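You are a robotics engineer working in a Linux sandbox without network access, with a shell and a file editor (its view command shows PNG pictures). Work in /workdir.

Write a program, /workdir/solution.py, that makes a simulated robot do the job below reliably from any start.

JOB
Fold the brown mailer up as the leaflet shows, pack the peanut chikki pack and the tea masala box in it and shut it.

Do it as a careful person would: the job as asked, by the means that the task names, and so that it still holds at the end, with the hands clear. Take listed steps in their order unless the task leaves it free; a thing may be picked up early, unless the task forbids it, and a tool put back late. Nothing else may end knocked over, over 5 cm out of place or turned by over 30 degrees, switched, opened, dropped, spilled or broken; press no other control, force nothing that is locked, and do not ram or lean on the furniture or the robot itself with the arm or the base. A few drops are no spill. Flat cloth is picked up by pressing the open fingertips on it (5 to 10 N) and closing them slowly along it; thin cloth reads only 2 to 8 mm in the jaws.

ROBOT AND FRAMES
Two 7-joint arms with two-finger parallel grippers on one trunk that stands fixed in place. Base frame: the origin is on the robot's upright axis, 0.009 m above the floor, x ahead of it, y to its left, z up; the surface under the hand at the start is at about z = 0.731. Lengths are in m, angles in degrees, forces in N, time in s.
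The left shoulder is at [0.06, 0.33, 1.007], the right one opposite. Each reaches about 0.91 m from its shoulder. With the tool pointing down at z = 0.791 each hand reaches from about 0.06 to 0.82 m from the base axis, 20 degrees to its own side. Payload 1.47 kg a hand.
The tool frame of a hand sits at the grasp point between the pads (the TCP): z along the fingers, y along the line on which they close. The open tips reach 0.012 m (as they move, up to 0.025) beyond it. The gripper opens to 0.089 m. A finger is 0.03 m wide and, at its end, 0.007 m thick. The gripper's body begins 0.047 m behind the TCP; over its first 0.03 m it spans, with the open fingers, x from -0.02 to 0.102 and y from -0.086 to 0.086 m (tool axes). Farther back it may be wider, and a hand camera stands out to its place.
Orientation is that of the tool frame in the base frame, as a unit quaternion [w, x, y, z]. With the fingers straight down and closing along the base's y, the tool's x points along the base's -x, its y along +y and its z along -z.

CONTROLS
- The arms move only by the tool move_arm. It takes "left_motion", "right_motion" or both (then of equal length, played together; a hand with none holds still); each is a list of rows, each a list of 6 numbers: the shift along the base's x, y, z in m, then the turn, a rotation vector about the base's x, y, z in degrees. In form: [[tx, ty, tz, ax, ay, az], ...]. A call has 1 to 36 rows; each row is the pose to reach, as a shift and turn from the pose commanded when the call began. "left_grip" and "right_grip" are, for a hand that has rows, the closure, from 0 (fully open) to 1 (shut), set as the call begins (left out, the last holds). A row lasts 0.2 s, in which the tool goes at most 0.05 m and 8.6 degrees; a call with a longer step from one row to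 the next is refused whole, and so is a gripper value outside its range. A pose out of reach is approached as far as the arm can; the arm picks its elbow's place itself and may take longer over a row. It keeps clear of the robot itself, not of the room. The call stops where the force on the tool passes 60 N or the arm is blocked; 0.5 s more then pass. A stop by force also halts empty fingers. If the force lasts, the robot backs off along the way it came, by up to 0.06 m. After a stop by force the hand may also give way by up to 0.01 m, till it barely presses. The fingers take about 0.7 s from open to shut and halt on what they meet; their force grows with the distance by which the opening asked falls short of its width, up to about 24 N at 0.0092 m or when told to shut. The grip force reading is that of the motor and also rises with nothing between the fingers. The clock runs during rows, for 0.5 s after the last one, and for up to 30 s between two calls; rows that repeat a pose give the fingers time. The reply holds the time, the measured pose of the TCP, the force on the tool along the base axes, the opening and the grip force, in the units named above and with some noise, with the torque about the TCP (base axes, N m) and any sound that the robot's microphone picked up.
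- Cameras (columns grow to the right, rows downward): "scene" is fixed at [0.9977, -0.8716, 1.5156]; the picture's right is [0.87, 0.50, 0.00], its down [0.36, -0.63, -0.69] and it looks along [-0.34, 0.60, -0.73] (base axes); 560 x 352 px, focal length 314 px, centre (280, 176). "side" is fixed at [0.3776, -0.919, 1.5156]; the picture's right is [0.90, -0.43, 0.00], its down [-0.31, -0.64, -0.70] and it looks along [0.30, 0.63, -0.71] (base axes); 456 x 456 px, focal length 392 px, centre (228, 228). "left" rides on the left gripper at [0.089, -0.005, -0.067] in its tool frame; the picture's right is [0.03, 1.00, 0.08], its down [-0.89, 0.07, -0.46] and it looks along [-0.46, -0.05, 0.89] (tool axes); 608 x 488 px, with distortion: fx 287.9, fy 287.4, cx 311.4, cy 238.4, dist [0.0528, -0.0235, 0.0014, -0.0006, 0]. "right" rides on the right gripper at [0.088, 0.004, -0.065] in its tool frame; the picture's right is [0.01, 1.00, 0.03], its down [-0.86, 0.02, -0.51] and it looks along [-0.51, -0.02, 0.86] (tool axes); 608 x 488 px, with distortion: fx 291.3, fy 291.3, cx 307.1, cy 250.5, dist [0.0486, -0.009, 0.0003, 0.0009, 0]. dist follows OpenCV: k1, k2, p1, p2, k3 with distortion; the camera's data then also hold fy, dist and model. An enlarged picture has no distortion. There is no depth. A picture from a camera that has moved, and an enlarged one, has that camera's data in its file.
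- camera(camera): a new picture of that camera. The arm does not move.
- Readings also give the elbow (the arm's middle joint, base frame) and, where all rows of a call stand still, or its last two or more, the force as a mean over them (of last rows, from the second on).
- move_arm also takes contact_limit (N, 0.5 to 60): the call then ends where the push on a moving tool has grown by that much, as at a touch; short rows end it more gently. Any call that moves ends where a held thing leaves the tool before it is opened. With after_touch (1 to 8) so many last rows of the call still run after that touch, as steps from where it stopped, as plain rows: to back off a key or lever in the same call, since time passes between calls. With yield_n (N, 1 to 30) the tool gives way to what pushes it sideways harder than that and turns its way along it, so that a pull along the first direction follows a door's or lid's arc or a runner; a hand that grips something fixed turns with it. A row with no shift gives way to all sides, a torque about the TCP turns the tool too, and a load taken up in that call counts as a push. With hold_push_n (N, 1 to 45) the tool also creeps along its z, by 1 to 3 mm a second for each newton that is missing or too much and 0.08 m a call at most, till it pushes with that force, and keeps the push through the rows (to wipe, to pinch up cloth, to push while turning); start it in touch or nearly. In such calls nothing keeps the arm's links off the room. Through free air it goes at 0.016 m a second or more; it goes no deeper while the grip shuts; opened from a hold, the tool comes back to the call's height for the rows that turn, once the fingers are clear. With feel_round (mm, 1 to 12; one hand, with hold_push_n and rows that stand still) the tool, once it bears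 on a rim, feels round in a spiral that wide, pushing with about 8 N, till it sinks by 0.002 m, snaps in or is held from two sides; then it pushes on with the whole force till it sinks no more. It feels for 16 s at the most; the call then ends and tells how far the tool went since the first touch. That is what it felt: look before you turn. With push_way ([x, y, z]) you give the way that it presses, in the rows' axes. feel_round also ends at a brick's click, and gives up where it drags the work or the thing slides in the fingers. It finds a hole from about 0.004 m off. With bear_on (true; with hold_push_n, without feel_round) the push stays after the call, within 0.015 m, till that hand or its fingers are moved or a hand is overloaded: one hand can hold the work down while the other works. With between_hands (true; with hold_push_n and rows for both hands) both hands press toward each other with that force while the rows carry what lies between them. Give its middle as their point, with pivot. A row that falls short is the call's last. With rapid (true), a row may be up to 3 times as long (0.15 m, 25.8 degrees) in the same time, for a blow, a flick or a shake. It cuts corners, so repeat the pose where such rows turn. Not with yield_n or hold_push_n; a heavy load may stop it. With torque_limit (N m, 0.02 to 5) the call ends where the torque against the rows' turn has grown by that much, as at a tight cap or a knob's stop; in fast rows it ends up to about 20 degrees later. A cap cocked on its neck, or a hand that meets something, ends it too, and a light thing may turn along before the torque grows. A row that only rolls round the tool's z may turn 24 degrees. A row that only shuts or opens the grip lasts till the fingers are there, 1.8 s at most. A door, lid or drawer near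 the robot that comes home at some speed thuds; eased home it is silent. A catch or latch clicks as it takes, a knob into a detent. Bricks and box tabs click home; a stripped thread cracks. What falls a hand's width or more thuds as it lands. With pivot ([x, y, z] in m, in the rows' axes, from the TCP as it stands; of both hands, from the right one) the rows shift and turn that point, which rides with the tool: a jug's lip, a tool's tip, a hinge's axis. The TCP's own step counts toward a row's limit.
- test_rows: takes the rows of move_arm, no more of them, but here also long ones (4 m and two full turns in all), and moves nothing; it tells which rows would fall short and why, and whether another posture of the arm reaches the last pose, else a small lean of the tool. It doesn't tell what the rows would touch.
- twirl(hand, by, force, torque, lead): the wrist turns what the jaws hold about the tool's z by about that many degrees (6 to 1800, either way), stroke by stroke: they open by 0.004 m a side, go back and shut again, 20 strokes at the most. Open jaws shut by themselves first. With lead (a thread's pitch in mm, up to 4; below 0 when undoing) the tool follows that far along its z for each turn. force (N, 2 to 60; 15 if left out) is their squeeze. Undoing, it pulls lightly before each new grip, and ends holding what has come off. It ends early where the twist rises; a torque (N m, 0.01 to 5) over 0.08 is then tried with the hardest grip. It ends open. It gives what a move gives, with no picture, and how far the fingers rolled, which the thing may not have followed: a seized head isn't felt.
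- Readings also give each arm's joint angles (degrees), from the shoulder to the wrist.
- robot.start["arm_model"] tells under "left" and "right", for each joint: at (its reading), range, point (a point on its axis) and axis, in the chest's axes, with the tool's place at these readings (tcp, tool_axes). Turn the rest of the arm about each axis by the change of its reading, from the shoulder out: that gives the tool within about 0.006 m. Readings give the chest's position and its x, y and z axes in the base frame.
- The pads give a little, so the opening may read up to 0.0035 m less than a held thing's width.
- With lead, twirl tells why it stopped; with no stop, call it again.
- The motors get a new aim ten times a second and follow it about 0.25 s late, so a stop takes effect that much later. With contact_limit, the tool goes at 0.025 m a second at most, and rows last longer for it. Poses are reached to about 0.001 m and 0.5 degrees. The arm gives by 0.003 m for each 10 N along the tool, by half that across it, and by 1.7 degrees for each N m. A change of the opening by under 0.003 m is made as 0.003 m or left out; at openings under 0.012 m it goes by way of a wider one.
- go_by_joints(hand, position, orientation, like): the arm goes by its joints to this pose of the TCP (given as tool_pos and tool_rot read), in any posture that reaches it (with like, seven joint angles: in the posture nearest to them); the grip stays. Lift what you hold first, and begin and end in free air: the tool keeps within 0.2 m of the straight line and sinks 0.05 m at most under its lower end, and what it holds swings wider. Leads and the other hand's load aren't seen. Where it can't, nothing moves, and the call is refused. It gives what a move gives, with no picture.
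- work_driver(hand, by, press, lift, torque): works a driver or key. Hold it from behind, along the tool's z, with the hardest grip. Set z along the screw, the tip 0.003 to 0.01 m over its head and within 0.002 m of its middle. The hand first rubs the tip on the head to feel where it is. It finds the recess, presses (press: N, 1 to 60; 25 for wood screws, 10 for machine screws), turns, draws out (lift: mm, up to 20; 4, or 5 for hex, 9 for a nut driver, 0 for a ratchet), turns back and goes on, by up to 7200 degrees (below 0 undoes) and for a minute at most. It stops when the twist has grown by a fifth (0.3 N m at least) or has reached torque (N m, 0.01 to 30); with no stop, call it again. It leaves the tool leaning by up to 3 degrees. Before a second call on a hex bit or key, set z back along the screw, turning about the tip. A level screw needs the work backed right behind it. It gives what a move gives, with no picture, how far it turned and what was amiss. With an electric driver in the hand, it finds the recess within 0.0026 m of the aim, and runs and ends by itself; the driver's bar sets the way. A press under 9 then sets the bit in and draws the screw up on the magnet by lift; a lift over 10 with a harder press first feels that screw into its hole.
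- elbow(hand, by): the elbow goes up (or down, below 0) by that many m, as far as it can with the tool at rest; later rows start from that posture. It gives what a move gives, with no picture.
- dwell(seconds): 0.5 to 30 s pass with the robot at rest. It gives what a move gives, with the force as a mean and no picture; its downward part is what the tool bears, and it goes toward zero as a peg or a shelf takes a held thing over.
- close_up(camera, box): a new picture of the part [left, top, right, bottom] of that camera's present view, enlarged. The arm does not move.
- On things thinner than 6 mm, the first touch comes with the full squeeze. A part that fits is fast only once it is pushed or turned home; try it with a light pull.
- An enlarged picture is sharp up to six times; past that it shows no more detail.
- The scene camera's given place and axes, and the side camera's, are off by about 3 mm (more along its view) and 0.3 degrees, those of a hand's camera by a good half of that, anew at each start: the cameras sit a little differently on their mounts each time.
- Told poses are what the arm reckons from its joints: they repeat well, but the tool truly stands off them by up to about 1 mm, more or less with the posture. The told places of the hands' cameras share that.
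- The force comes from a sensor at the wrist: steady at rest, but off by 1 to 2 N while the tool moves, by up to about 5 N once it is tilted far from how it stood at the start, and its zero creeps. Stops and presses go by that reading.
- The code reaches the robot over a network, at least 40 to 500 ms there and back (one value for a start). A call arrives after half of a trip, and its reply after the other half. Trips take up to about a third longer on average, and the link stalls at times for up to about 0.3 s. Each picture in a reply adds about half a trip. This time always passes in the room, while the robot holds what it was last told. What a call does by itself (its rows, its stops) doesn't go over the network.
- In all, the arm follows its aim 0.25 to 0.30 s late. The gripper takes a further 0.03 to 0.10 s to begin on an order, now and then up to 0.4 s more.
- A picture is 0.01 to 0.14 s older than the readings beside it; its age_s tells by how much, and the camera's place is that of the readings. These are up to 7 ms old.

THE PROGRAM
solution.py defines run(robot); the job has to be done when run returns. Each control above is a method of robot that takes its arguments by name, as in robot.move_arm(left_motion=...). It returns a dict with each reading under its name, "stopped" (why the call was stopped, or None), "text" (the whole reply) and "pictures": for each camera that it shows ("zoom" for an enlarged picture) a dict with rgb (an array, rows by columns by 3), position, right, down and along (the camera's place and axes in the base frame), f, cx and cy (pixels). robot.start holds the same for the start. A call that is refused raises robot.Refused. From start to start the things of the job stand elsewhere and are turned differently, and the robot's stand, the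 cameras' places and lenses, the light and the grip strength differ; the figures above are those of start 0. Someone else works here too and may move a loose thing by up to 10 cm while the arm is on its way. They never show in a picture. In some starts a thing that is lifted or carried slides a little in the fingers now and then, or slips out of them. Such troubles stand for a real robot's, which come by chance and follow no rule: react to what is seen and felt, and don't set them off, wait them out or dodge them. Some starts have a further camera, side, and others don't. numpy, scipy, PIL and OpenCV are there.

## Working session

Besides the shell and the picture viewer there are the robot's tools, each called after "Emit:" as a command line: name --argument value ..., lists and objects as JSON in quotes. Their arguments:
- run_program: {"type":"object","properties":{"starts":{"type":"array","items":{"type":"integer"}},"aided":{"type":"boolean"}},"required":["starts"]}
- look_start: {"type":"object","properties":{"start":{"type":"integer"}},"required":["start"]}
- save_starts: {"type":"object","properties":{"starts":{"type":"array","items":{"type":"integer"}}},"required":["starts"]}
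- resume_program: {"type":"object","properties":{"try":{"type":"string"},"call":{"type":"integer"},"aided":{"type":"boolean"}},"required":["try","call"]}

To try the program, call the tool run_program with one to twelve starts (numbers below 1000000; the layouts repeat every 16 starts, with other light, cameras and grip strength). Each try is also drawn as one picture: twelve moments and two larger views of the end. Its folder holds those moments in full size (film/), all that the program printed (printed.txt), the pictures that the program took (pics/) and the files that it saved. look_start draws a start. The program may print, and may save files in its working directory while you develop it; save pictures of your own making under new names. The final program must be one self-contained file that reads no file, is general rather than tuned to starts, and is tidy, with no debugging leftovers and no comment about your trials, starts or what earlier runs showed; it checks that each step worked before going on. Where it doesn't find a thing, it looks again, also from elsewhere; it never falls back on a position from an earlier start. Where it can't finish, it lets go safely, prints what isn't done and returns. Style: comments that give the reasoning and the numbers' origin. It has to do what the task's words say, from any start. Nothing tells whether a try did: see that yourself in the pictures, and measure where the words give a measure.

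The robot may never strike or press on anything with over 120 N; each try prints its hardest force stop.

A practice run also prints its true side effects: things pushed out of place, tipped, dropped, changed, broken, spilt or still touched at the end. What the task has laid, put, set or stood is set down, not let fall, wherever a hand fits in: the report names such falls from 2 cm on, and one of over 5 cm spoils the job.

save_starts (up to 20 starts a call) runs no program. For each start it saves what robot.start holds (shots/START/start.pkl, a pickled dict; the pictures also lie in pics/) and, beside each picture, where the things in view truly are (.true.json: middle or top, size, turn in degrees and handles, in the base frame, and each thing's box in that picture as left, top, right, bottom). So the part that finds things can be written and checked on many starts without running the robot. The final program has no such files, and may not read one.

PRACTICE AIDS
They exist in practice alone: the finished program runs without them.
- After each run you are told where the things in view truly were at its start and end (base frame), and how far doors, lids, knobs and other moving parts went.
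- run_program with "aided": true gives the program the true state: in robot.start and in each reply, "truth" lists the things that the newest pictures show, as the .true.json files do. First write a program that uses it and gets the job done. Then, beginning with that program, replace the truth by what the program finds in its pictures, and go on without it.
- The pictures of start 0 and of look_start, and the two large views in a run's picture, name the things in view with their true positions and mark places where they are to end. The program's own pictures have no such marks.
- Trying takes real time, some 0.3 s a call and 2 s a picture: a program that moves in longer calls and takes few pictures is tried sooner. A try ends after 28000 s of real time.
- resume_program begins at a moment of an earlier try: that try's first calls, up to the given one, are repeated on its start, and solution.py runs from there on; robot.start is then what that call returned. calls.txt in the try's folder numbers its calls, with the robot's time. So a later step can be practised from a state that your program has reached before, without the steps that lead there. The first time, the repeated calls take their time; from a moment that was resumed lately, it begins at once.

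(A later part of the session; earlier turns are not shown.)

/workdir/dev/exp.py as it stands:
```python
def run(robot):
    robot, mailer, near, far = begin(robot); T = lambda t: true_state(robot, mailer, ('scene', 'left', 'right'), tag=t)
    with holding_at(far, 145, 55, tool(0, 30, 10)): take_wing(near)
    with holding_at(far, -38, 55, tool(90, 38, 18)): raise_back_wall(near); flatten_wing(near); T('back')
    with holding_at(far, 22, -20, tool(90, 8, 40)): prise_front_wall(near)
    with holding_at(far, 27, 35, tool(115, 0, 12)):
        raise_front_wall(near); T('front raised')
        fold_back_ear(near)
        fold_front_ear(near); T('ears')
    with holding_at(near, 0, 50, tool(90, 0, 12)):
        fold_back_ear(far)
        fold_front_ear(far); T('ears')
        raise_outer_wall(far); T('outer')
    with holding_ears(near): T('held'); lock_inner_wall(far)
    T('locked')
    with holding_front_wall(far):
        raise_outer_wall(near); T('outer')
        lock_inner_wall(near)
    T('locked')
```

```bash
cd /workdir; cat dev/shim.py; cat dev/mk.sh dev/all.sh dev/f.sh dev/log.sh dev/reach.py dev/z.py
```

```text
# ================================================================ dev shim
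np.set_printoptions(precision=1, suppress=True, linewidth=200)
LOG = open('log.txt', 'w')
def log(*a): print(*a, file=LOG, flush=True)
def short(n): return ''.join(w[0] for w in n.split())
import sys
class Spy:
    def __init__(s, robot):
        s.r = robot; s.Refused = robot.Refused; s.hands = {}; s.verbose = vars(robot).get("verbose", 1); s.start = dict(robot.start)
        if 'left_tool_pos' not in s.start: s.start.update(robot.dwell(seconds=.5))
        s.start.setdefault('arm_model', ARM_MODEL); s.start.setdefault('chest position', [0, 0, 1.007])
    def __getattr__(s, n): return getattr(s.r, n)
def _wrap(name):
    f = getattr(Hand, name)
    def g(self, *a, **k):
        r = f(self, *a, **k); fr = sys._getframe(1); names = []
        while fr and len(names) < 3: names.append(fr.f_code.co_name); fr = fr.f_back
        txt = [l[:260] for l in self.reply['text'].split('\n') if l and not l.startswith(('time_s', 'left_', 'right_', 'chest', 'left joints', 'right joints', 'stops so far'))]
        hits = ''
        if name == 'swing_for' and (self.dbg[0] < 12 or self.robot.verbose > 1): txt.append('poor reach %.0f %s' % (self.dbg[0], np.round(self.dbg[1])))
        if getattr(self.robot.r, 'local', 0) is True:
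            hits = ' '.join('%s-%s:%.0f' % (*kk, v) for kk, v in self.robot.r.hits.items() if v > .2 and (kk[0][0] == self.name[0].upper() or kk[0][2:] not in ('finger', 'pad'))); self.robot.r.hits = {}
        if self.robot.verbose > 1 or txt or (self.robot.verbose and 'bear' not in names and 'let_up' not in names and (hits or names[0] not in ('enter', 'leave'))):
            log('#%d' % self.robot.r._n, name if name != 'go' else '', '<'.join(n for n in names[:2] if n not in ('g', 'shift')), self.name[0], self.pose[0], 'F', self.force, 'o%.0f' % self.opening, txt or '', hits)
        return r
    setattr(Hand, name, g)
_wrap('go'); _wrap('swing_for')
CAMS = {}; DIGITS = 0
def zoom(hand, P, half=110, camera='scene'):
    if getattr(hand.robot.r, 'local', 0) is True: return
    if camera not in CAMS: CAMS.update(hand.robot.camera(camera=camera)['pictures'])
    cam = CAMS[camera]; d = hand.to_base((np.array(P, float), np.eye(3)))[0] / 1000 - cam['position']; w = d @ cam['along']
    c = np.array([cam['cx'] + cam['f'] * (d @ cam['right']) / w, cam['cy'] + cam['f'] * (d @ cam['down']) / w]); H, Wd = cam['rgb'].shape[:2]
    r = half / 1000 * cam['f'] / w; rx = r * Wd / H
    hand.robot.close_up(camera=camera, box=[max(0, int(c[0] - rx)), max(0, int(c[1] - r)), min(Wd, int(c[0] + rx)), min(H, int(c[1] + r))])
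def true_state(robot, mailer, cams=('scene',), tag='', take=True):
    th = {}
    for c in cams:
        rep = robot.camera(camera=c); CAMS.update(rep['pictures'])
        for t in rep['truth']: th[t['name'].replace('brown mailer ', '')] = t
    folds = dict(mailer.folds); folds.update({n: t['now'] for n, t in th.items() if n in folds})
    a, b = [], []
    for n, t in th.items():
        if n in folds and PANELS[n][0] == 'base' or (n in folds and ('wall' in n or n in ('lid', 'lid flap')) and abs(folds[PANELS[n][0]]) < 1 and abs(folds.get(PANELS[PANELS[n][0]][0], 0)) < 1):
            a.append(PANELS[n][1]); b.append(t['pivot'])
    if 'brown mailer' in th: a.append((0, 0)); b.append(th['brown mailer']['centre'])
    origin, yaw = mailer.origin, mailer.yaw
    if len(a) > 1:
        b = np.array(b) * 1000; za = np.array(a, float) @ [1, 1j]; zb = b[:, :2] @ [1, 1j]
        q = ((zb - zb.mean()) * np.conj(za - za.mean())).sum(); q /= abs(q); o = zb.mean() - q * za.mean()
        origin, yaw = np.array([o.real, o.imag, mailer.origin[2] or b[:, 2].mean() - 1.5]), np.degrees(np.angle(q))
    log('  TRUTH', tag, '#%d' % robot.r._n, ' '.join('%s=%.*f' % (short(n), DIGITS, t['now']) for n, t in sorted(th.items()) if n in folds and abs(t['now']) > 1.5), '|', origin, '%.1f' % yaw)
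    if take: mailer.origin, mailer.yaw, mailer.folds = origin, yaw, folds
    return th
def begin(robot, home=True):
    robot = Spy(robot); mailer = Mailer(); true_state(robot, mailer)
    global SPY; SPY = lambda t='', cams=('scene',): true_state(robot, mailer, cams, t, take=False)
    L, R = Hand(robot, mailer, 'left'), Hand(robot, mailer, 'right'); L.other, R.other = R, L
    if home:
        for h in sorted((L, R), key=lambda h: -h.side * h.to_base((STANDBY, np.eye(3)))[0][1]): h.swing_for([(STANDBY, tool(90))])
    near, far = sorted((L, R), key=lambda h: np.linalg.norm(h.to_base((np.array([176, 136, 0]), np.eye(3)))[0] - h.arm.points[0]))
    return robot, mailer, near, far
cd /workdir; cat dev/p1_core.py $(ls dev/p2_eyes.py 2>/dev/null) dev/p3_job.py dev/shim.py dev/armmodel.py ${1:-dev/exp.py} > solution.py; python3 -m py_compile solution.py
# all.sh "starts" options... : local sim on several layouts, two at a time
cd /workdir; S=$1; shift
echo $S | tr ' ' '\n' | OMP_NUM_THREADS=1 OPENBLAS_NUM_THREADS=1 xargs -P2 -I{} sh -c "python3 dev/loc.py {} $* > /tmp/out{}.txt 2>&1"
for s in $S; do echo "== $s"; grep -E "${PAT:-.}" /tmp/out$s.txt; done
grep -v pressed | sed 's/ [lr][bf]e=[^ ]*//g; s/<[a-z_<>]*//' | cut -c1-${1:-150}
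cd /workdir; d=$(ls -d runs/* | sort -t/ -k2 -n | tail -1); echo $d; cat $d/log.txt | cut -c1-${1:-400}; tail -5 $d/printed.txt | cut -c1-300; date
"reach.py 'expr giving poses' ... : planner score on all layouts, both hands"
import sys,pickle; sys.path.insert(0,'/workdir/dev')
import sim, os
G={}; exec(''.join(open('/workdir/dev/'+f).read() for f in ('p1_core.py','p2_eyes.py','p3_job.py') if os.path.exists('/workdir/dev/'+f)),G); globals().update({k:v for k,v in G.items() if k[0]!='_'})
class R: pass
WHY=['q%d'%i for i in range(1,8)]*2+['race','elb','miss','']
for e in sys.argv[1:]:
    poses=eval(e); print(e[:100])
    for h in ('left','right'):
        out=[]
        for s in range(16):
            r=R(); r.start=pickle.load(open('/workdir/shots/%d/start.pkl'%s,'rb')); t=sim.things(s)['brown mailer']; m=Mailer(); m.origin=np.r_[t['centre'][:2],t['foot_top_z'][0]]*1000; m.yaw=t['yaw']+90
            H=Hand(r,m,h); H.other=O=Hand(r,m,'left' if h=='right' else 'right'); O.reply=dict(r.start); O.reply[O.name+'_joint angles']=[-90,0,0,110,0,80,0]; p=max(H.swing_for(poses,e.endswith('#s'),True)); out.append('%d:%.0f%s'%(s,p[0],'(%d %s)'%(p[2],WHY[p[3]]) if p[0]<14 else ''))
        print('  ',h[0],' '.join(out))
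import sys; sys.path.insert(0,'/workdir/dev')
from tools import *
import argparse
ap=argparse.ArgumentParser(); ap.add_argument('-d',default=None); ap.add_argument('-p',default='*zoom'); ap.add_argument('-c',type=int,default=3); ap.add_argument('-s',type=float,default=1); ap.add_argument('-g',type=float,default=0.65); ap.add_argument('-n',default=':')
a=ap.parse_args(); os.chdir('/workdir')
d=glob.glob('runs/%03d_*'%int(a.d))[0] if a.d else last()
fs=sorted(sum([glob.glob(d+'/pics/'+p+'.png') for p in a.p.split(',')],[])) if a.p!='film' else sorted(glob.glob(d+'/film/*.png'))
print(len(fs)); fs=[fs[int(i)] for i in a.n.split(',')] if ':' not in a.n else eval('fs[%s]'%a.n)
sheet(fs,min(a.c,len(fs)),scale=a.s,gamma=a.g)
```

```bash
cd /workdir && cat dev/sim.py dev/loc.py dev/tools.py
```

```text
"""My own rough model of the cell, for designing motions (not used by the solution)."""
import numpy as np, mujoco, pickle, json, glob, cv2
from scipy.spatial.transform import Rotation as Rot
from PIL import Image
f=lambda a:' '.join('%.6g'%x for x in np.ravel(a))
class Refused(Exception): pass
def things(s):
    th={}
    for fn in glob.glob('/workdir/shots/%d/pics/*.true.json'%s):
        for t in json.load(open(fn))['things']: th[t['name']]=t
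    return th
def panels():
    P={}
    rect=lambda a,b,c,d:[(a,c),(b,c),(b,d),(a,d)]
    P['base']=(None,None,None,[rect(-54,54,-83.8,83.8)]+[rect(a,b,s*c,s*d) for s in (1,-1) for a,b,c,d in ((-54,54,89,93),(-17,17,83,90))],0)
    P['front wall']=('base',(-54,0),(0,1),[rect(-106,-54,-90,90),rect(-117,-106,11,90),rect(-117,-106,-90,-11)],180)
    P['back wall']=('base',(54,0),(0,-1),[rect(54,117,-90,90)],180)
    P['lid']=('back wall',(117,0),(0,-1),[rect(117,221,-81,81)],164)
    P['lid flap']=('lid',(221,0),(0,-1),[[(221,77),(260,77),(272,71),(278,58),(278,-58),(272,-71),(260,-77),(221,-77)]],154)
    for n,s in (('left ',1),('right ',-1)):
        m=lambda p,k=1:[(k*a,s*b) for a,b in p]
        ear=[(57,90),(114.5,90),(113,115),(99.5,139.5),(61,139.5),(57,135.5)]
        P[n+'front ear']=('front wall',(-85,90*s),(s,0),[m(ear,-1)],57)
        P[n+'back ear']=('back wall',(85,90*s),(s,0),[m(ear)],57)
        P[n+'outer wall']=('base',(0,93*s),(s,0),[m([(54,93),(55.5,100),(55.5,156),(-55.5,156),(-55.5,100),(-54,93)])],108)
        P[n+'wall top']=(n+'outer wall',(0,156*s),(s,0),[m(rect(-51.5,51.5,156,163.3))],103)
        P[n+'inner wall']=(n+'wall top',(0,163.3*s),(s,0),[m([(51,163.3),(48.5,223.5),(-48.5,223.5),(-51,163.3)]),m(rect(20,37,220,227.3)),m(rect(-37,-20,220,227.3))],102)
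        P[n+'lid wing']=('lid',(170,81*s),(s,0),[m([(119.5,81),(121,92),(128,106),(144,123),(163,136),(197,136),(215,81)])],95)
    return P
def build(s,mu_pad,mu_card,pose=None,away=0):
    st=pickle.load(open('/workdir/shots/%d/start.pkl'%s,'rb')); th=things(s); meshes=[]; eq=[]; act=[]
    def mesh(v):
        meshes.append('<mesh name="m%d" vertex="%s"/>'%(len(meshes),f(np.array(v)/1000))); return 'type="mesh" mesh="m%d"'%(len(meshes)-1)
    zt=th['brown mailer']['foot_top_z'][0]; c=th['brown mailer']['centre']; yaw=th['brown mailer']['yaw']+90
    if pose: c=pose[:2]; yaw=pose[2]
    P=panels()
    def panel(n):
        par,piv,ax,polys,L=P[n]
        x='<body name="%s" %s>'%(n,'pos="%s" euler="0 0 %g"'%(f([c[0],c[1],zt+.0015]),yaw) if par is None else '')
        x+='<freejoint/>' if par is None else '<joint name="%s" pos="%s 0" axis="%s 0" range="-100 172" armature="2e-5" damping="%g" frictionloss="%g" solreffriction=".004 1" solimpfriction=".999 .9999 .001" solimplimit=".99 .999 .001" solreflimit=".004 1"/>'%(n,f(np.array(piv)/1000),f(ax),L*3e-5,L*1.15e-4)
        for i,p in enumerate(polys): x+='<geom name="%s:%d" %s density="170" friction="%g" rgba=".75 .58 .36 1"/>'%(n,i,mesh([(a,b,z) for a,b in p for z in (-1.5,1.5)]),mu_card)
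        return x+''.join(panel(k) for k in P if P[k][0]==n)+'</body>'
    w='<geom name="table" type="plane" size="2 2 1" pos="0 0 %g" friction=".3" rgba=".45 .47 .5 1"/>'%zt+panel('base')
    for n,col in (('peanut chikki pack','.9 .4 .1 1'),('tea masala box','.1 .4 .2 1')):
        t=th[n]
        if away: t['centre']=[.58,np.sign(t['centre'][1]-c[1])*.4+c[1]]
        w+='<body name="%s" pos="%s" euler="0 0 %g"><freejoint/><geom name="%s" type="box" size="%s" mass=".06" friction=".4" rgba="%s"/></body>'%(n,f([t['centre'][0],t['centre'][1],zt+t['size'][2]/2]),t['yaw'],n,f(np.array(t['size'])/2),col)
    for h,bit in (('left',2),('right',4)):
        m=st['arm_model'][h]; pt=np.array(m['point'])+[0,0,1.007]; tcp=np.array(m['tcp'])+[0,0,1.007]
        R=Rot.from_matrix(np.array(m['tool_axes']).T); q=R.as_quat()[[3,0,1,2]]; zax=R.as_matrix()[:,2]
        col='contype="%d" conaffinity="%d"'%(bit,7-bit); W=col+' rgba=".9 .9 .9 1" mass="0" friction=".5"'; B=col+' rgba=".2 .2 .2 1" friction=".6"'
        for i in range(7):
            w+='<body name="%s%d" gravcomp="1"><inertial pos="%s" mass="1" diaginertia=".003 .003 .003"/><joint name="%s%d" pos="%s" axis="%s" ref="%g" armature=".1"/>'%(h,i,f(pt[i]),h,i,f(pt[i]),f(m['axis'][i]),m['at'][i])
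            kp=[1500,1500,1000,1000,1000,800,800][i]*.88; act.append('<position joint="%s%d" kp="%g" kv="%g"/>'%(h,i,kp,kp*.1))
            if i==2: w+='<geom name="%s upper" type="capsule" fromto="%s %s" size=".055" %s/>'%(h,f(pt[1]),f(pt[3]),W)
            if i==4: w+='<geom name="%s fore" type="capsule" fromto="%s %s" size=".05" %s/>'%(h,f(pt[3]),f(pt[5]),W)
            if i==5: w+='<geom name="%s wrist" type="capsule" fromto="%s %s" size=".042" %s/>'%(h,f(pt[6]-.03*zax),f(pt[6]-.11*zax),W)
        w+='<body name="%s tool" gravcomp="1" pos="%s" quat="%s"><inertial pos="0 0 0" mass="1" diaginertia=".003 .003 .003"/>'%(h,f(tcp),f(q))
        for a,k in zip(np.eye(3),(5900,5900,3000)): w+='<joint type="slide" axis="%s" stiffness="%g" damping="%g"/>'%(f(a),k,k*.05)
        for a in np.eye(3): w+='<joint axis="%s" stiffness="34" damping="2"/>'%f(a)
        w+='<body gravcomp="1">'
        for i,(x,y,z0,z1) in enumerate(((20,44,-47,-56),(22,51,-56,-85),(26,49,-85,-112),(33,33,-112,-150))): w+='<geom name="%s %d body" type="box" size="%s" pos="0 0 %g" %s/>'%(h,i,f(np.array([x,y,(z0-z1)/2])/1000),(z0+z1)/2000,W.replace('mass="0"','mass=".02"'))
        w+='<geom name="%s cam" type="box" size=".012 .012 .012" pos=".094 0 -.078" euler="0 -29 0" mass="0" %s/><geom name="%s stalk" type="capsule" size=".006" fromto=".09 0 -.08 .03 0 -.115" mass="0" %s/>'%(h,B,h,B)
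        w+='<geom name="%s xbox" type="box" size=".012 .021 .021" pos="-.047 0 -.095" mass="0" %s/>'%(h,B)
        for k in (1,-1):
            n='%s f%d'%(h,k); yz=lambda p:[(a*x,k*y,z) for x,y,z in p for a in (1,-1)]
            w+='<body gravcomp="1"><joint name="%s" pos="0 %g -.0909" axis="%d 0 0" armature=".005" damping=".1"/><geom name="%s knuckle" %s mass=".03" %s/>'%(n,k*.035,k,n,mesh(yz([(6,35,-97),(6,83,-75),(6,86,-69),(6,76,-45),(6,66,-46),(6,32,-86)])),B)
            w+='<body gravcomp="1"><joint name="%sb" pos="0 %g -.04886" axis="%d 0 0" armature=".005"/><inertial pos="0 0 0" mass=".01" diaginertia="1e-5 1e-5 1e-5"/>'%(n,k*.070465,-k)
            y0=44.45; t=11.7
            w+='<body gravcomp="1"><joint pos="0 %g -.034" axis="%d 0 0" range="0 45" stiffness=".1" springref="-17" armature=".002" damping=".01" solreflimit=".004 1" solimplimit=".99 .999 .001"/>'%(k*.0555,k)
            w+='<geom name="%s finger" %s mass=".04" %s/>'%(n,mesh(yz([(12,y0+1,t),(12,y0+6,t),(15.5,y0+1,t-4),(15.5,y0+6,t-4),(5,y0+13,t-9),(8,y0+13,t-14),(15.5,y0+1,t-40),(15.5,y0+6,t-40),(8,y0+4,t-50),(8,y0+31,t-57),(8,y0+24,t-67),(8,y0+31,t-65)])),B)
            w+='<geom name="%s pad" type="box" size=".015 .002 .0185" pos="0 %g %g" mass="0" %s rgba=".35 .2 .2 1" friction="%g" priority="1"/></body></body></body>'%(n,k*(y0+2)/1000,(t-1.2-18.5)/1000,col,mu_pad)
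            eq.append('<joint joint1="%sb" joint2="%s" solref=".004 1" solimp=".99 .999 .001"/>'%(n,n))
        eq.append('<joint joint1="%s f-1" joint2="%s f1" solref=".004 1" solimp=".99 .999 .001"/>'%(h,h))
        act.append('<position joint="%s f1" kp="30" kv=".5" forcerange="-2.5 2.5"/>'%h)
        w+='</body>'*9
    for n in ('left','right'): eq.append('<connect name="%s latch" body1="%s inner wall" body2="base" anchor="0 0 0" active="false" solref=".004 1" solimp=".98 .99 .001"/>'%(n,n))
    xml='<mujoco><option timestep=".002" integrator="implicitfast" cone="elliptic" impratio="20"/><default><geom solref=".004 1" solimp=".99 .998 .001"/></default><asset>%s</asset><worldbody>%s</worldbody><equality>%s</equality><actuator>%s</actuator></mujoco>'%(''.join(meshes),w,''.join(eq),''.join(act))
    return mujoco.MjModel.from_xml_string(xml),st,P,th
HANDS=('left','right')
class Robot:
    Refused=Refused; local=True; trace=None
    def __init__(s,start,keep=.62,stiff=1.,mu_pad=.9,mu_card=.4,pose=None,away=0):
        s.m,s.st,s.P,s.th=build(start,mu_pad,mu_card,pose,away); m=s.m; s.d=mujoco.MjData(m); s.k=mujoco.MjData(m); s._n=0
        s.names=[n for n in s.P if n!='base']; s.jid=np.array([m.joint(n).id for n in s.names]); s.qa=m.jnt_qposadr[s.jid]
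        s.My=np.array([s.P[n][4] for n in s.names])*1e-3*stiff; s.keep=keep; s.mx=np.zeros(len(s.names)); s.mn=s.mx.copy(); s.peak=s.mx.copy()
        s.aq={h:m.jnt_qposadr[m.joint(h+'0').id]+np.arange(7) for h in HANDS}; s.av={h:m.jnt_dofadr[m.joint(h+'0').id]+np.arange(7) for h in HANDS}
        s.q={h:s.d.qpos[s.aq[h]].copy() for h in HANDS}; s.g={h:0. for h in HANDS}; s.gt=dict(s.g)
        s.rng=np.radians(s.st['arm_model']['left']['range']); s.hits={}; s.frames=[]; s.F={h:np.zeros(3) for h in HANDS}; s.film=None
        s.gn=[m.geom(i).name for i in range(m.ngeom)]; s.side=np.array([(m.geom_contype[i]==2)+2*(m.geom_contype[i]==4) for i in range(m.ngeom)])
        s.tick(5); s.cmd={h:s.fk(h,s.q[h]) for h in HANDS}
        s.start=dict(s.read(),arm_model=s.st['arm_model'],pictures=s.st['pictures'])
    def preset(s,folds):
        "creases as if bent and at rest"
        for n,a in folds.items():
            i=[''.join(w[0] for w in x.split()) for x in s.names].index(n); s.d.qpos[s.qa[i]]=np.radians(a[0] if type(a)==tuple else a)
            s.mx[i]=np.radians(a[1] if type(a)==tuple else a/s.keep+20); s.mn[i]=s.keep*(s.mx[i]-.35)
        mujoco.mj_forward(s.m,s.d); s.tick(20)
    def fk(s,h,q):
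        s.k.qpos[s.aq[h]]=q; mujoco.mj_kinematics(s.m,s.k); b=s.k.body(h+' tool'); return b.xpos.copy(),b.xmat.reshape(3,3).copy()
    def ik(s,h,p,R,q,it=12):
        q=q.copy(); j=s.m.joint(h+'0').id
        for _ in range(it):
            p0,R0=s.fk(h,q); e=np.r_[(p-p0)/.3,Rot.from_matrix(R@R0.T).as_rotvec()]
            if np.abs(e).max()<2e-5: break
            ax=s.k.xaxis[j:j+7]; J=np.vstack([np.cross(ax,p0-s.k.xanchor[j:j+7]).T/.3,ax.T])
            d=J.T@np.linalg.solve(J@J.T+1e-3*np.eye(6),e); q=np.clip(q+d*min(1,.2/np.abs(d).max()),s.rng[:,0],s.rng[:,1])
        return q,np.linalg.norm(e)*.3
    def tick(s,n):
        m,d=s.m,s.d; y=np.radians(20)
        for _ in range(n):
            for i,h in enumerate(HANDS):
                s.g[h]+=np.clip(s.gt[h]-s.g[h],-.025,.025); d.ctrl[8*i:8*i+7]=s.q[h]; d.ctrl[8*i+7]=s.g[h]
            for _ in range(2):
                a=d.qpos[s.qa]; s.mx=np.maximum(s.mx,np.abs(a)); r=s.keep*np.maximum(s.mx-y,0)
                s.mn+=(np.maximum(s.keep*(a-y)-s.mn,0)-np.maximum(s.mn-np.maximum(a+.45,0),0))*.01/1.1
                s.mn=np.maximum(s.mn,.84*s.keep*(a-.24)); m.qpos_spring[s.qa]=s.mn; m.jnt_stiffness[s.jid]=s.My/np.maximum(s.mx-r,.2)
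                mujoco.mj_step(m,d,5)
            for n_,k in (('left',1),('right',-1)):
                e=m.equality(n_+' latch').id
                if not d.eq_active[e]:
                    b=d.body(n_+' inner wall'); c=d.body('base'); loc=np.array([0,k*.2235,0]); p=c.xmat.reshape(3,3).T@(b.xpos+b.xmat.reshape(3,3)@loc-c.xpos)
                    if .0845<k*p[1]<.089 and p[2]<.0041:
                        m.eq_data[e,:3]=loc; m.eq_data[e,3:6]=p; d.eq_active[e]=1; s.sound='click, click'
            s.F={h:np.zeros(3) for h in HANDS}; f6=np.zeros(6); G=d.contact.geom
            for i in np.nonzero(s.side[G].sum(1))[0] if d.ncon else []:
                mujoco.mj_contactForce(m,d,i,f6); F=d.contact.frame[i].reshape(3,3).T@f6[:3]; a,b=G[i]
                if s.side[a]: s.F[HANDS[s.side[a]-1]]-=F
                if s.side[b]: s.F[HANDS[s.side[b]-1]]+=F
                if not s.side[a]: a,b=b,a
                key=(s.gn[a][0].upper()+'.'+s.gn[a].split()[-1],''.join(x[0] for x in s.gn[b].split()) if ' ' in s.gn[b] and not s.side[b] else s.gn[b].split(':')[0]); s.hits[key]=max(s.hits.get(key,0),f6[0])
            if s.film and d.time>=s.film[0]: s.film[0]=d.time+s.film[1]; s.snap(*s.film[2:])
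    def angles(s): return dict(zip(s.names,np.degrees(s.d.qpos[s.qa])))
    def truth(s):
        out=[]
        for n,b,dy in (('brown mailer','base',-90),('peanut chikki pack',)*2+(0,),('tea masala box',)*2+(0,)):
            b=s.d.body(b); R=b.xmat.reshape(3,3); sz=s.th[n]['size']
            out.append(dict(name=n,centre=b.xpos.tolist(),size=sz,yaw=np.degrees(np.arctan2(R[1,0],R[0,0]))+dy,tilt=np.degrees(np.arccos(min(1,R[2,2]))),foot_top_z=[b.xpos[2]-sz[2]/2,b.xpos[2]+sz[2]/2]))
        for n,a in s.angles().items():
            b=s.d.body(n); out.append(dict(name='brown mailer '+n,now=a,pivot=(b.xpos+b.xmat.reshape(3,3)@np.r_[s.P[n][1],0]/1000).tolist()))
        return out
    def read(s,stopped=None,note=''):
        r=dict(stopped=stopped,time_s=s.d.time,pictures={},truth=s.truth())
        if getattr(s,'sound',None): note+='\nheard: '+s.sound; s.sound=None
        for h in HANDS:
            b=s.d.body(h+' tool'); r[h+'_tool_pos']=b.xpos.tolist(); r[h+'_tool_rot']=b.xquat.tolist(); r[h+'_ft_force']=s.F[h].tolist()
            a=s.d.joint(h+' f1').qpos[0]; r[h+'_opening']=2*(.055*np.sin(.7008-a)+.035-.026015); r[h+'_joint angles']=np.degrees(s.d.qpos[s.aq[h]]).round(1).tolist(); r[h+'_grasp_force']=0
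        r['text']=note; return r
    def move_arm(s,left_motion=None,right_motion=None,left_grip=None,right_grip=None,contact_limit=None,**kw):
        s._n+=1; rows={h:np.array(r,float) for h,r in zip(HANDS,(left_motion,right_motion)) if r is not None}; note=''; stopped=None
        for h,g in zip(HANDS,(left_grip,right_grip)):
            if g is not None:
                assert h in rows and 0<=g<=1
                s.gt[h]=.7008-np.arcsin(((1-g)*.0889/2-.008985)/.055)+(.08 if g>=1 else 0)*0
        for h,r in rows.items():
            assert len(r)<=36; r=np.vstack([np.zeros(6),r]); R=Rot.from_rotvec(r[:,3:],degrees=True)
            if np.linalg.norm(np.diff(r[:,:3],axis=0),axis=1).max()>.05 or np.degrees((R[1:]*R[:-1].inv()).magnitude()).max()>8.6: raise Refused('step')
        c0=dict(s.cmd); F0=dict(s.F)
        for i in range(len(next(iter(rows.values())))):
            q0=dict(s.q); q1={}; n=10; prev=dict(s.cmd)
            for h,r in rows.items():
                s.cmd[h]=(c0[h][0]+r[i,:3],Rot.from_rotvec(r[i,3:],degrees=True).as_matrix()@c0[h][1]); q1[h],e=s.ik(h,*s.cmd[h],s.q[h],25)
                if e>.002: note='%s hand out of reach row %d by %.0f q %s'%(h,i,e*1000,np.degrees(q1[h]).round())
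                n=max(n,int(np.abs(q1[h]-q0[h]).max()/.03))
                if contact_limit: n=max(n,int(np.linalg.norm(s.cmd[h][0]-prev[h][0])/.0005))
            for k in range(1,n+1):
                for h in rows: s.q[h]=q0[h]+(q1[h]-q0[h])*k/n
                s.tick(1)
                if max(np.linalg.norm(s.F[h]) for h in HANDS)>60: stopped='force'
                if contact_limit and max(np.linalg.norm(s.F[h]-F0[h]) for h in rows)>contact_limit: stopped='touch'
                if stopped: break
            if s.trace and s.trace[0]<=s._n<=s.trace[1] and i%s.trace[2]==0: print(' ',s._n,i,*[(s.d.body('base').xmat.reshape(3,3).T@s.F[h]).round(1) for h in rows],' '.join('%s=%.0f'%(''.join(w[0] for w in n.split()),a) for n,a in s.angles().items() if abs(a)>1))
            if stopped:
                for h in HANDS: s.q[h]=s.d.qpos[s.aq[h]].copy(); s.cmd[h]=s.fk(h,s.q[h])
                note+=' stopped '+stopped; break
        if 'reach' in note:
            for h in rows: s.cmd[h]=s.fk(h,s.q[h])
        s.tick(25)
        while any(abs(s.g[h]-s.gt[h])>1e-6 for h in HANDS): s.tick(10)
        return s.read(stopped,note)
    def go_by_joints(s,hand,position,orientation,like=None):
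        s._n+=1; h=hand; R=Rot.from_quat(np.array(orientation)[[1,2,3,0]]).as_matrix(); q0=s.q[h]
        q1,e=s.ik(h,np.array(position),R,q0 if like is None else np.radians(like),100)
        if e>.002: raise Refused('no way')
        n=int(np.abs(q1-q0).max()/.03)+5
        for k in range(1,n+1): s.q[h]=q0+(q1-q0)*k/n; s.tick(1)
        s.cmd[h]=(np.array(position),R); s.tick(25); return s.read()
    def dwell(s,seconds): s._n+=1; s.tick(int(min(seconds,4)*50)); return s.read()
    def camera(s,camera): s._n+=1; return dict(truth=s.truth(),pictures={})
    def close_up(s,**k): s._n+=1; return {}
    def snap(s,label='',az=-120,el=25,dist=.9,at=(0,0,.07),fov=.5,size=(320,256)):
        b=s.d.body('base'); Rb=b.xmat.reshape(3,3); yaw=np.arctan2(Rb[1,0],Rb[0,0]); az=np.radians(az)+yaw; el=np.radians(el)
        back=np.array([np.cos(az)*np.cos(el),np.sin(az)*np.cos(el),np.sin(el)]); right=np.array([-np.sin(az),np.cos(az),0]); up=np.cross(back,right)
        W,H=size; x,y=np.meshgrid((np.arange(W)-W/2)/W*fov,(H/2-np.arange(H))/W*fov); v=(-back+x[...,None]*right+y[...,None]*up).reshape(-1,3); v/=np.linalg.norm(v,axis=1)[:,None]
        gid=np.zeros(W*H,np.int32); ds=np.zeros(W*H); nr=np.zeros(W*H*3)
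        mujoco.mj_multiRay(s.m,s.d,b.xpos+Rb@np.array(at)+dist*back,v.ravel(),None,True,-1,gid,ds,nr,W*H,5.)
        nr=nr.reshape(-1,3); l=back*.5+np.array([0,0,.7])+right*.35; sh=.4+.6*np.abs(nr@l/np.linalg.norm(l))
        im=(s.m.geom_rgba[gid,:3]*sh[:,None]*255*(gid>=0)[:,None]).reshape(H,W,3); g=s.m.geom_bodyid[gid].reshape(H,W)
        im[:-1,:-1][(g[:-1,:-1]!=g[1:,:-1])|(g[:-1,:-1]!=g[:-1,1:])]*=.55; im=im.astype(np.uint8)
        cv2.putText(im,'%s %.1f'%(label,s.d.time),(3,13),0,.45,(255,255,0),1); s.frames.append(im)
    def sheet(s,cols=4,out='/workdir/dev/a.png'):
        fr=s.frames+[s.frames[0]*0]*(-len(s.frames)%cols); Image.fromarray(np.vstack([np.hstack(fr[i:i+cols]) for i in range(0,len(fr),cols)])).save(out)
"run solution.py in my local sim: loc.py START [film t0 dt n az el] ; options k=v"
import sys,os; sys.path.insert(0,'/workdir/dev'); sys.path.insert(0,'/workdir'); os.makedirs('/tmp/loc%s'%sys.argv[1],exist_ok=True); os.chdir('/tmp/loc%s'%sys.argv[1])
import sim, solution, traceback
kw={a.split('=')[0]:eval(a.split('=')[1]) for a in sys.argv[2:] if '=' in a}; film=kw.pop('film',None); quiet=kw.pop('q',0); since=kw.pop('since',0)
v=kw.pop('v',1); sim.Robot.trace=kw.pop('trace',None); until=kw.pop('until',9999); sim.Robot.opt=kw.pop('opt',{}); r=sim.Robot(int(sys.argv[1]),**kw); r.verbose=v
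if 1:
    mv=r.move_arm
    def move(**k):
        if r._n>=until: raise KeyboardInterrupt
        r.film=[r.d.time+film[2]*.5,film[2],str(r._n+1),*film[3:]] if film and film[0]<=r._n+1<=film[1] else None
        return mv(**k)
    r.move_arm=move
try: solution.run(r)
except KeyboardInterrupt: pass
except Exception: traceback.print_exc(limit=-2)
for l in open('log.txt'):
    if l[0]=='#' and (int(l[1:].split()[0])<since or quiet and not any(x in l for x in ('reach','stopped','.knuckle','.body','.cam','.xbox','.stalk','.wrist','.fore','.upper'))): continue
    print(l.rstrip()[:230])
print('t',r.d.time)
if r.frames: r.frames=r.frames[:20]; r.sheet(4)
import json,glob,sys,os
import numpy as np, cv2
from PIL import Image
def load(f):
    c=json.load(open(f.replace('.png','.json')))
    for k in ('position','right','down','along'): c[k]=np.array(c[k])
    c['rgb']=np.array(Image.open(f).convert('RGB')); return c
def project(c,P):
    d=np.asarray(P,float)-c['position']; w=d@c['along']; x=d@c['right']/w; y=d@c['down']/w
    if 'dist' in c:
        k1,k2,p1,p2,k3=c['dist']; r2=x*x+y*y; s=1+r2*(k1+r2*(k2+r2*k3))
        x,y=x*s+2*p1*x*y+p2*(r2+2*x*x),y*s+p1*(r2+2*y*y)+2*p2*x*y
    return np.stack([c['cx']+c['f']*x,c['cy']+c.get('fy',c['f'])*y],-1)
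def sample(c,P):
    q=project(c,P).astype(np.float32)-0.5
    h,w=c['rgb'].shape[:2]
    ok=(q[...,0]>=0)&(q[...,0]<=w-1)&(q[...,1]>=0)&(q[...,1]<=h-1)
    return cv2.remap(c['rgb'],q[...,0],q[...,1],cv2.INTER_LINEAR),ok
def sheet(fs,cols,out='dev/a.png',scale=1,gamma=1.0,label=True):
    ims=[np.array(Image.open(f).convert('RGB')) if isinstance(f,str) else f for f in fs]
    h=max(i.shape[0] for i in ims); w=max(i.shape[1] for i in ims); rows=-(-len(ims)//cols)
    g=np.zeros((rows*h,cols*w,3),np.uint8)
    for k,i in enumerate(ims):
        i=(255*(i/255.)**gamma).astype(np.uint8)
        if label and isinstance(fs[k],str): cv2.putText(i,os.path.basename(fs[k])[:-4],(4,16),0,0.55,(255,255,0),1)
        g[k//cols*h:k//cols*h+i.shape[0],k%cols*w:k%cols*w+i.shape[1]]=i
    if scale!=1: g=cv2.resize(g,None,fx=scale,fy=scale,interpolation=cv2.INTER_AREA)
    Image.fromarray(g).save(out)
def last(): return sorted(glob.glob('runs/*'),key=lambda d:int(os.path.basename(d).split('_')[0]))[-1]
```

```bash
cd /workdir && sh dev/mk.sh && echo built
```

```text
built
```

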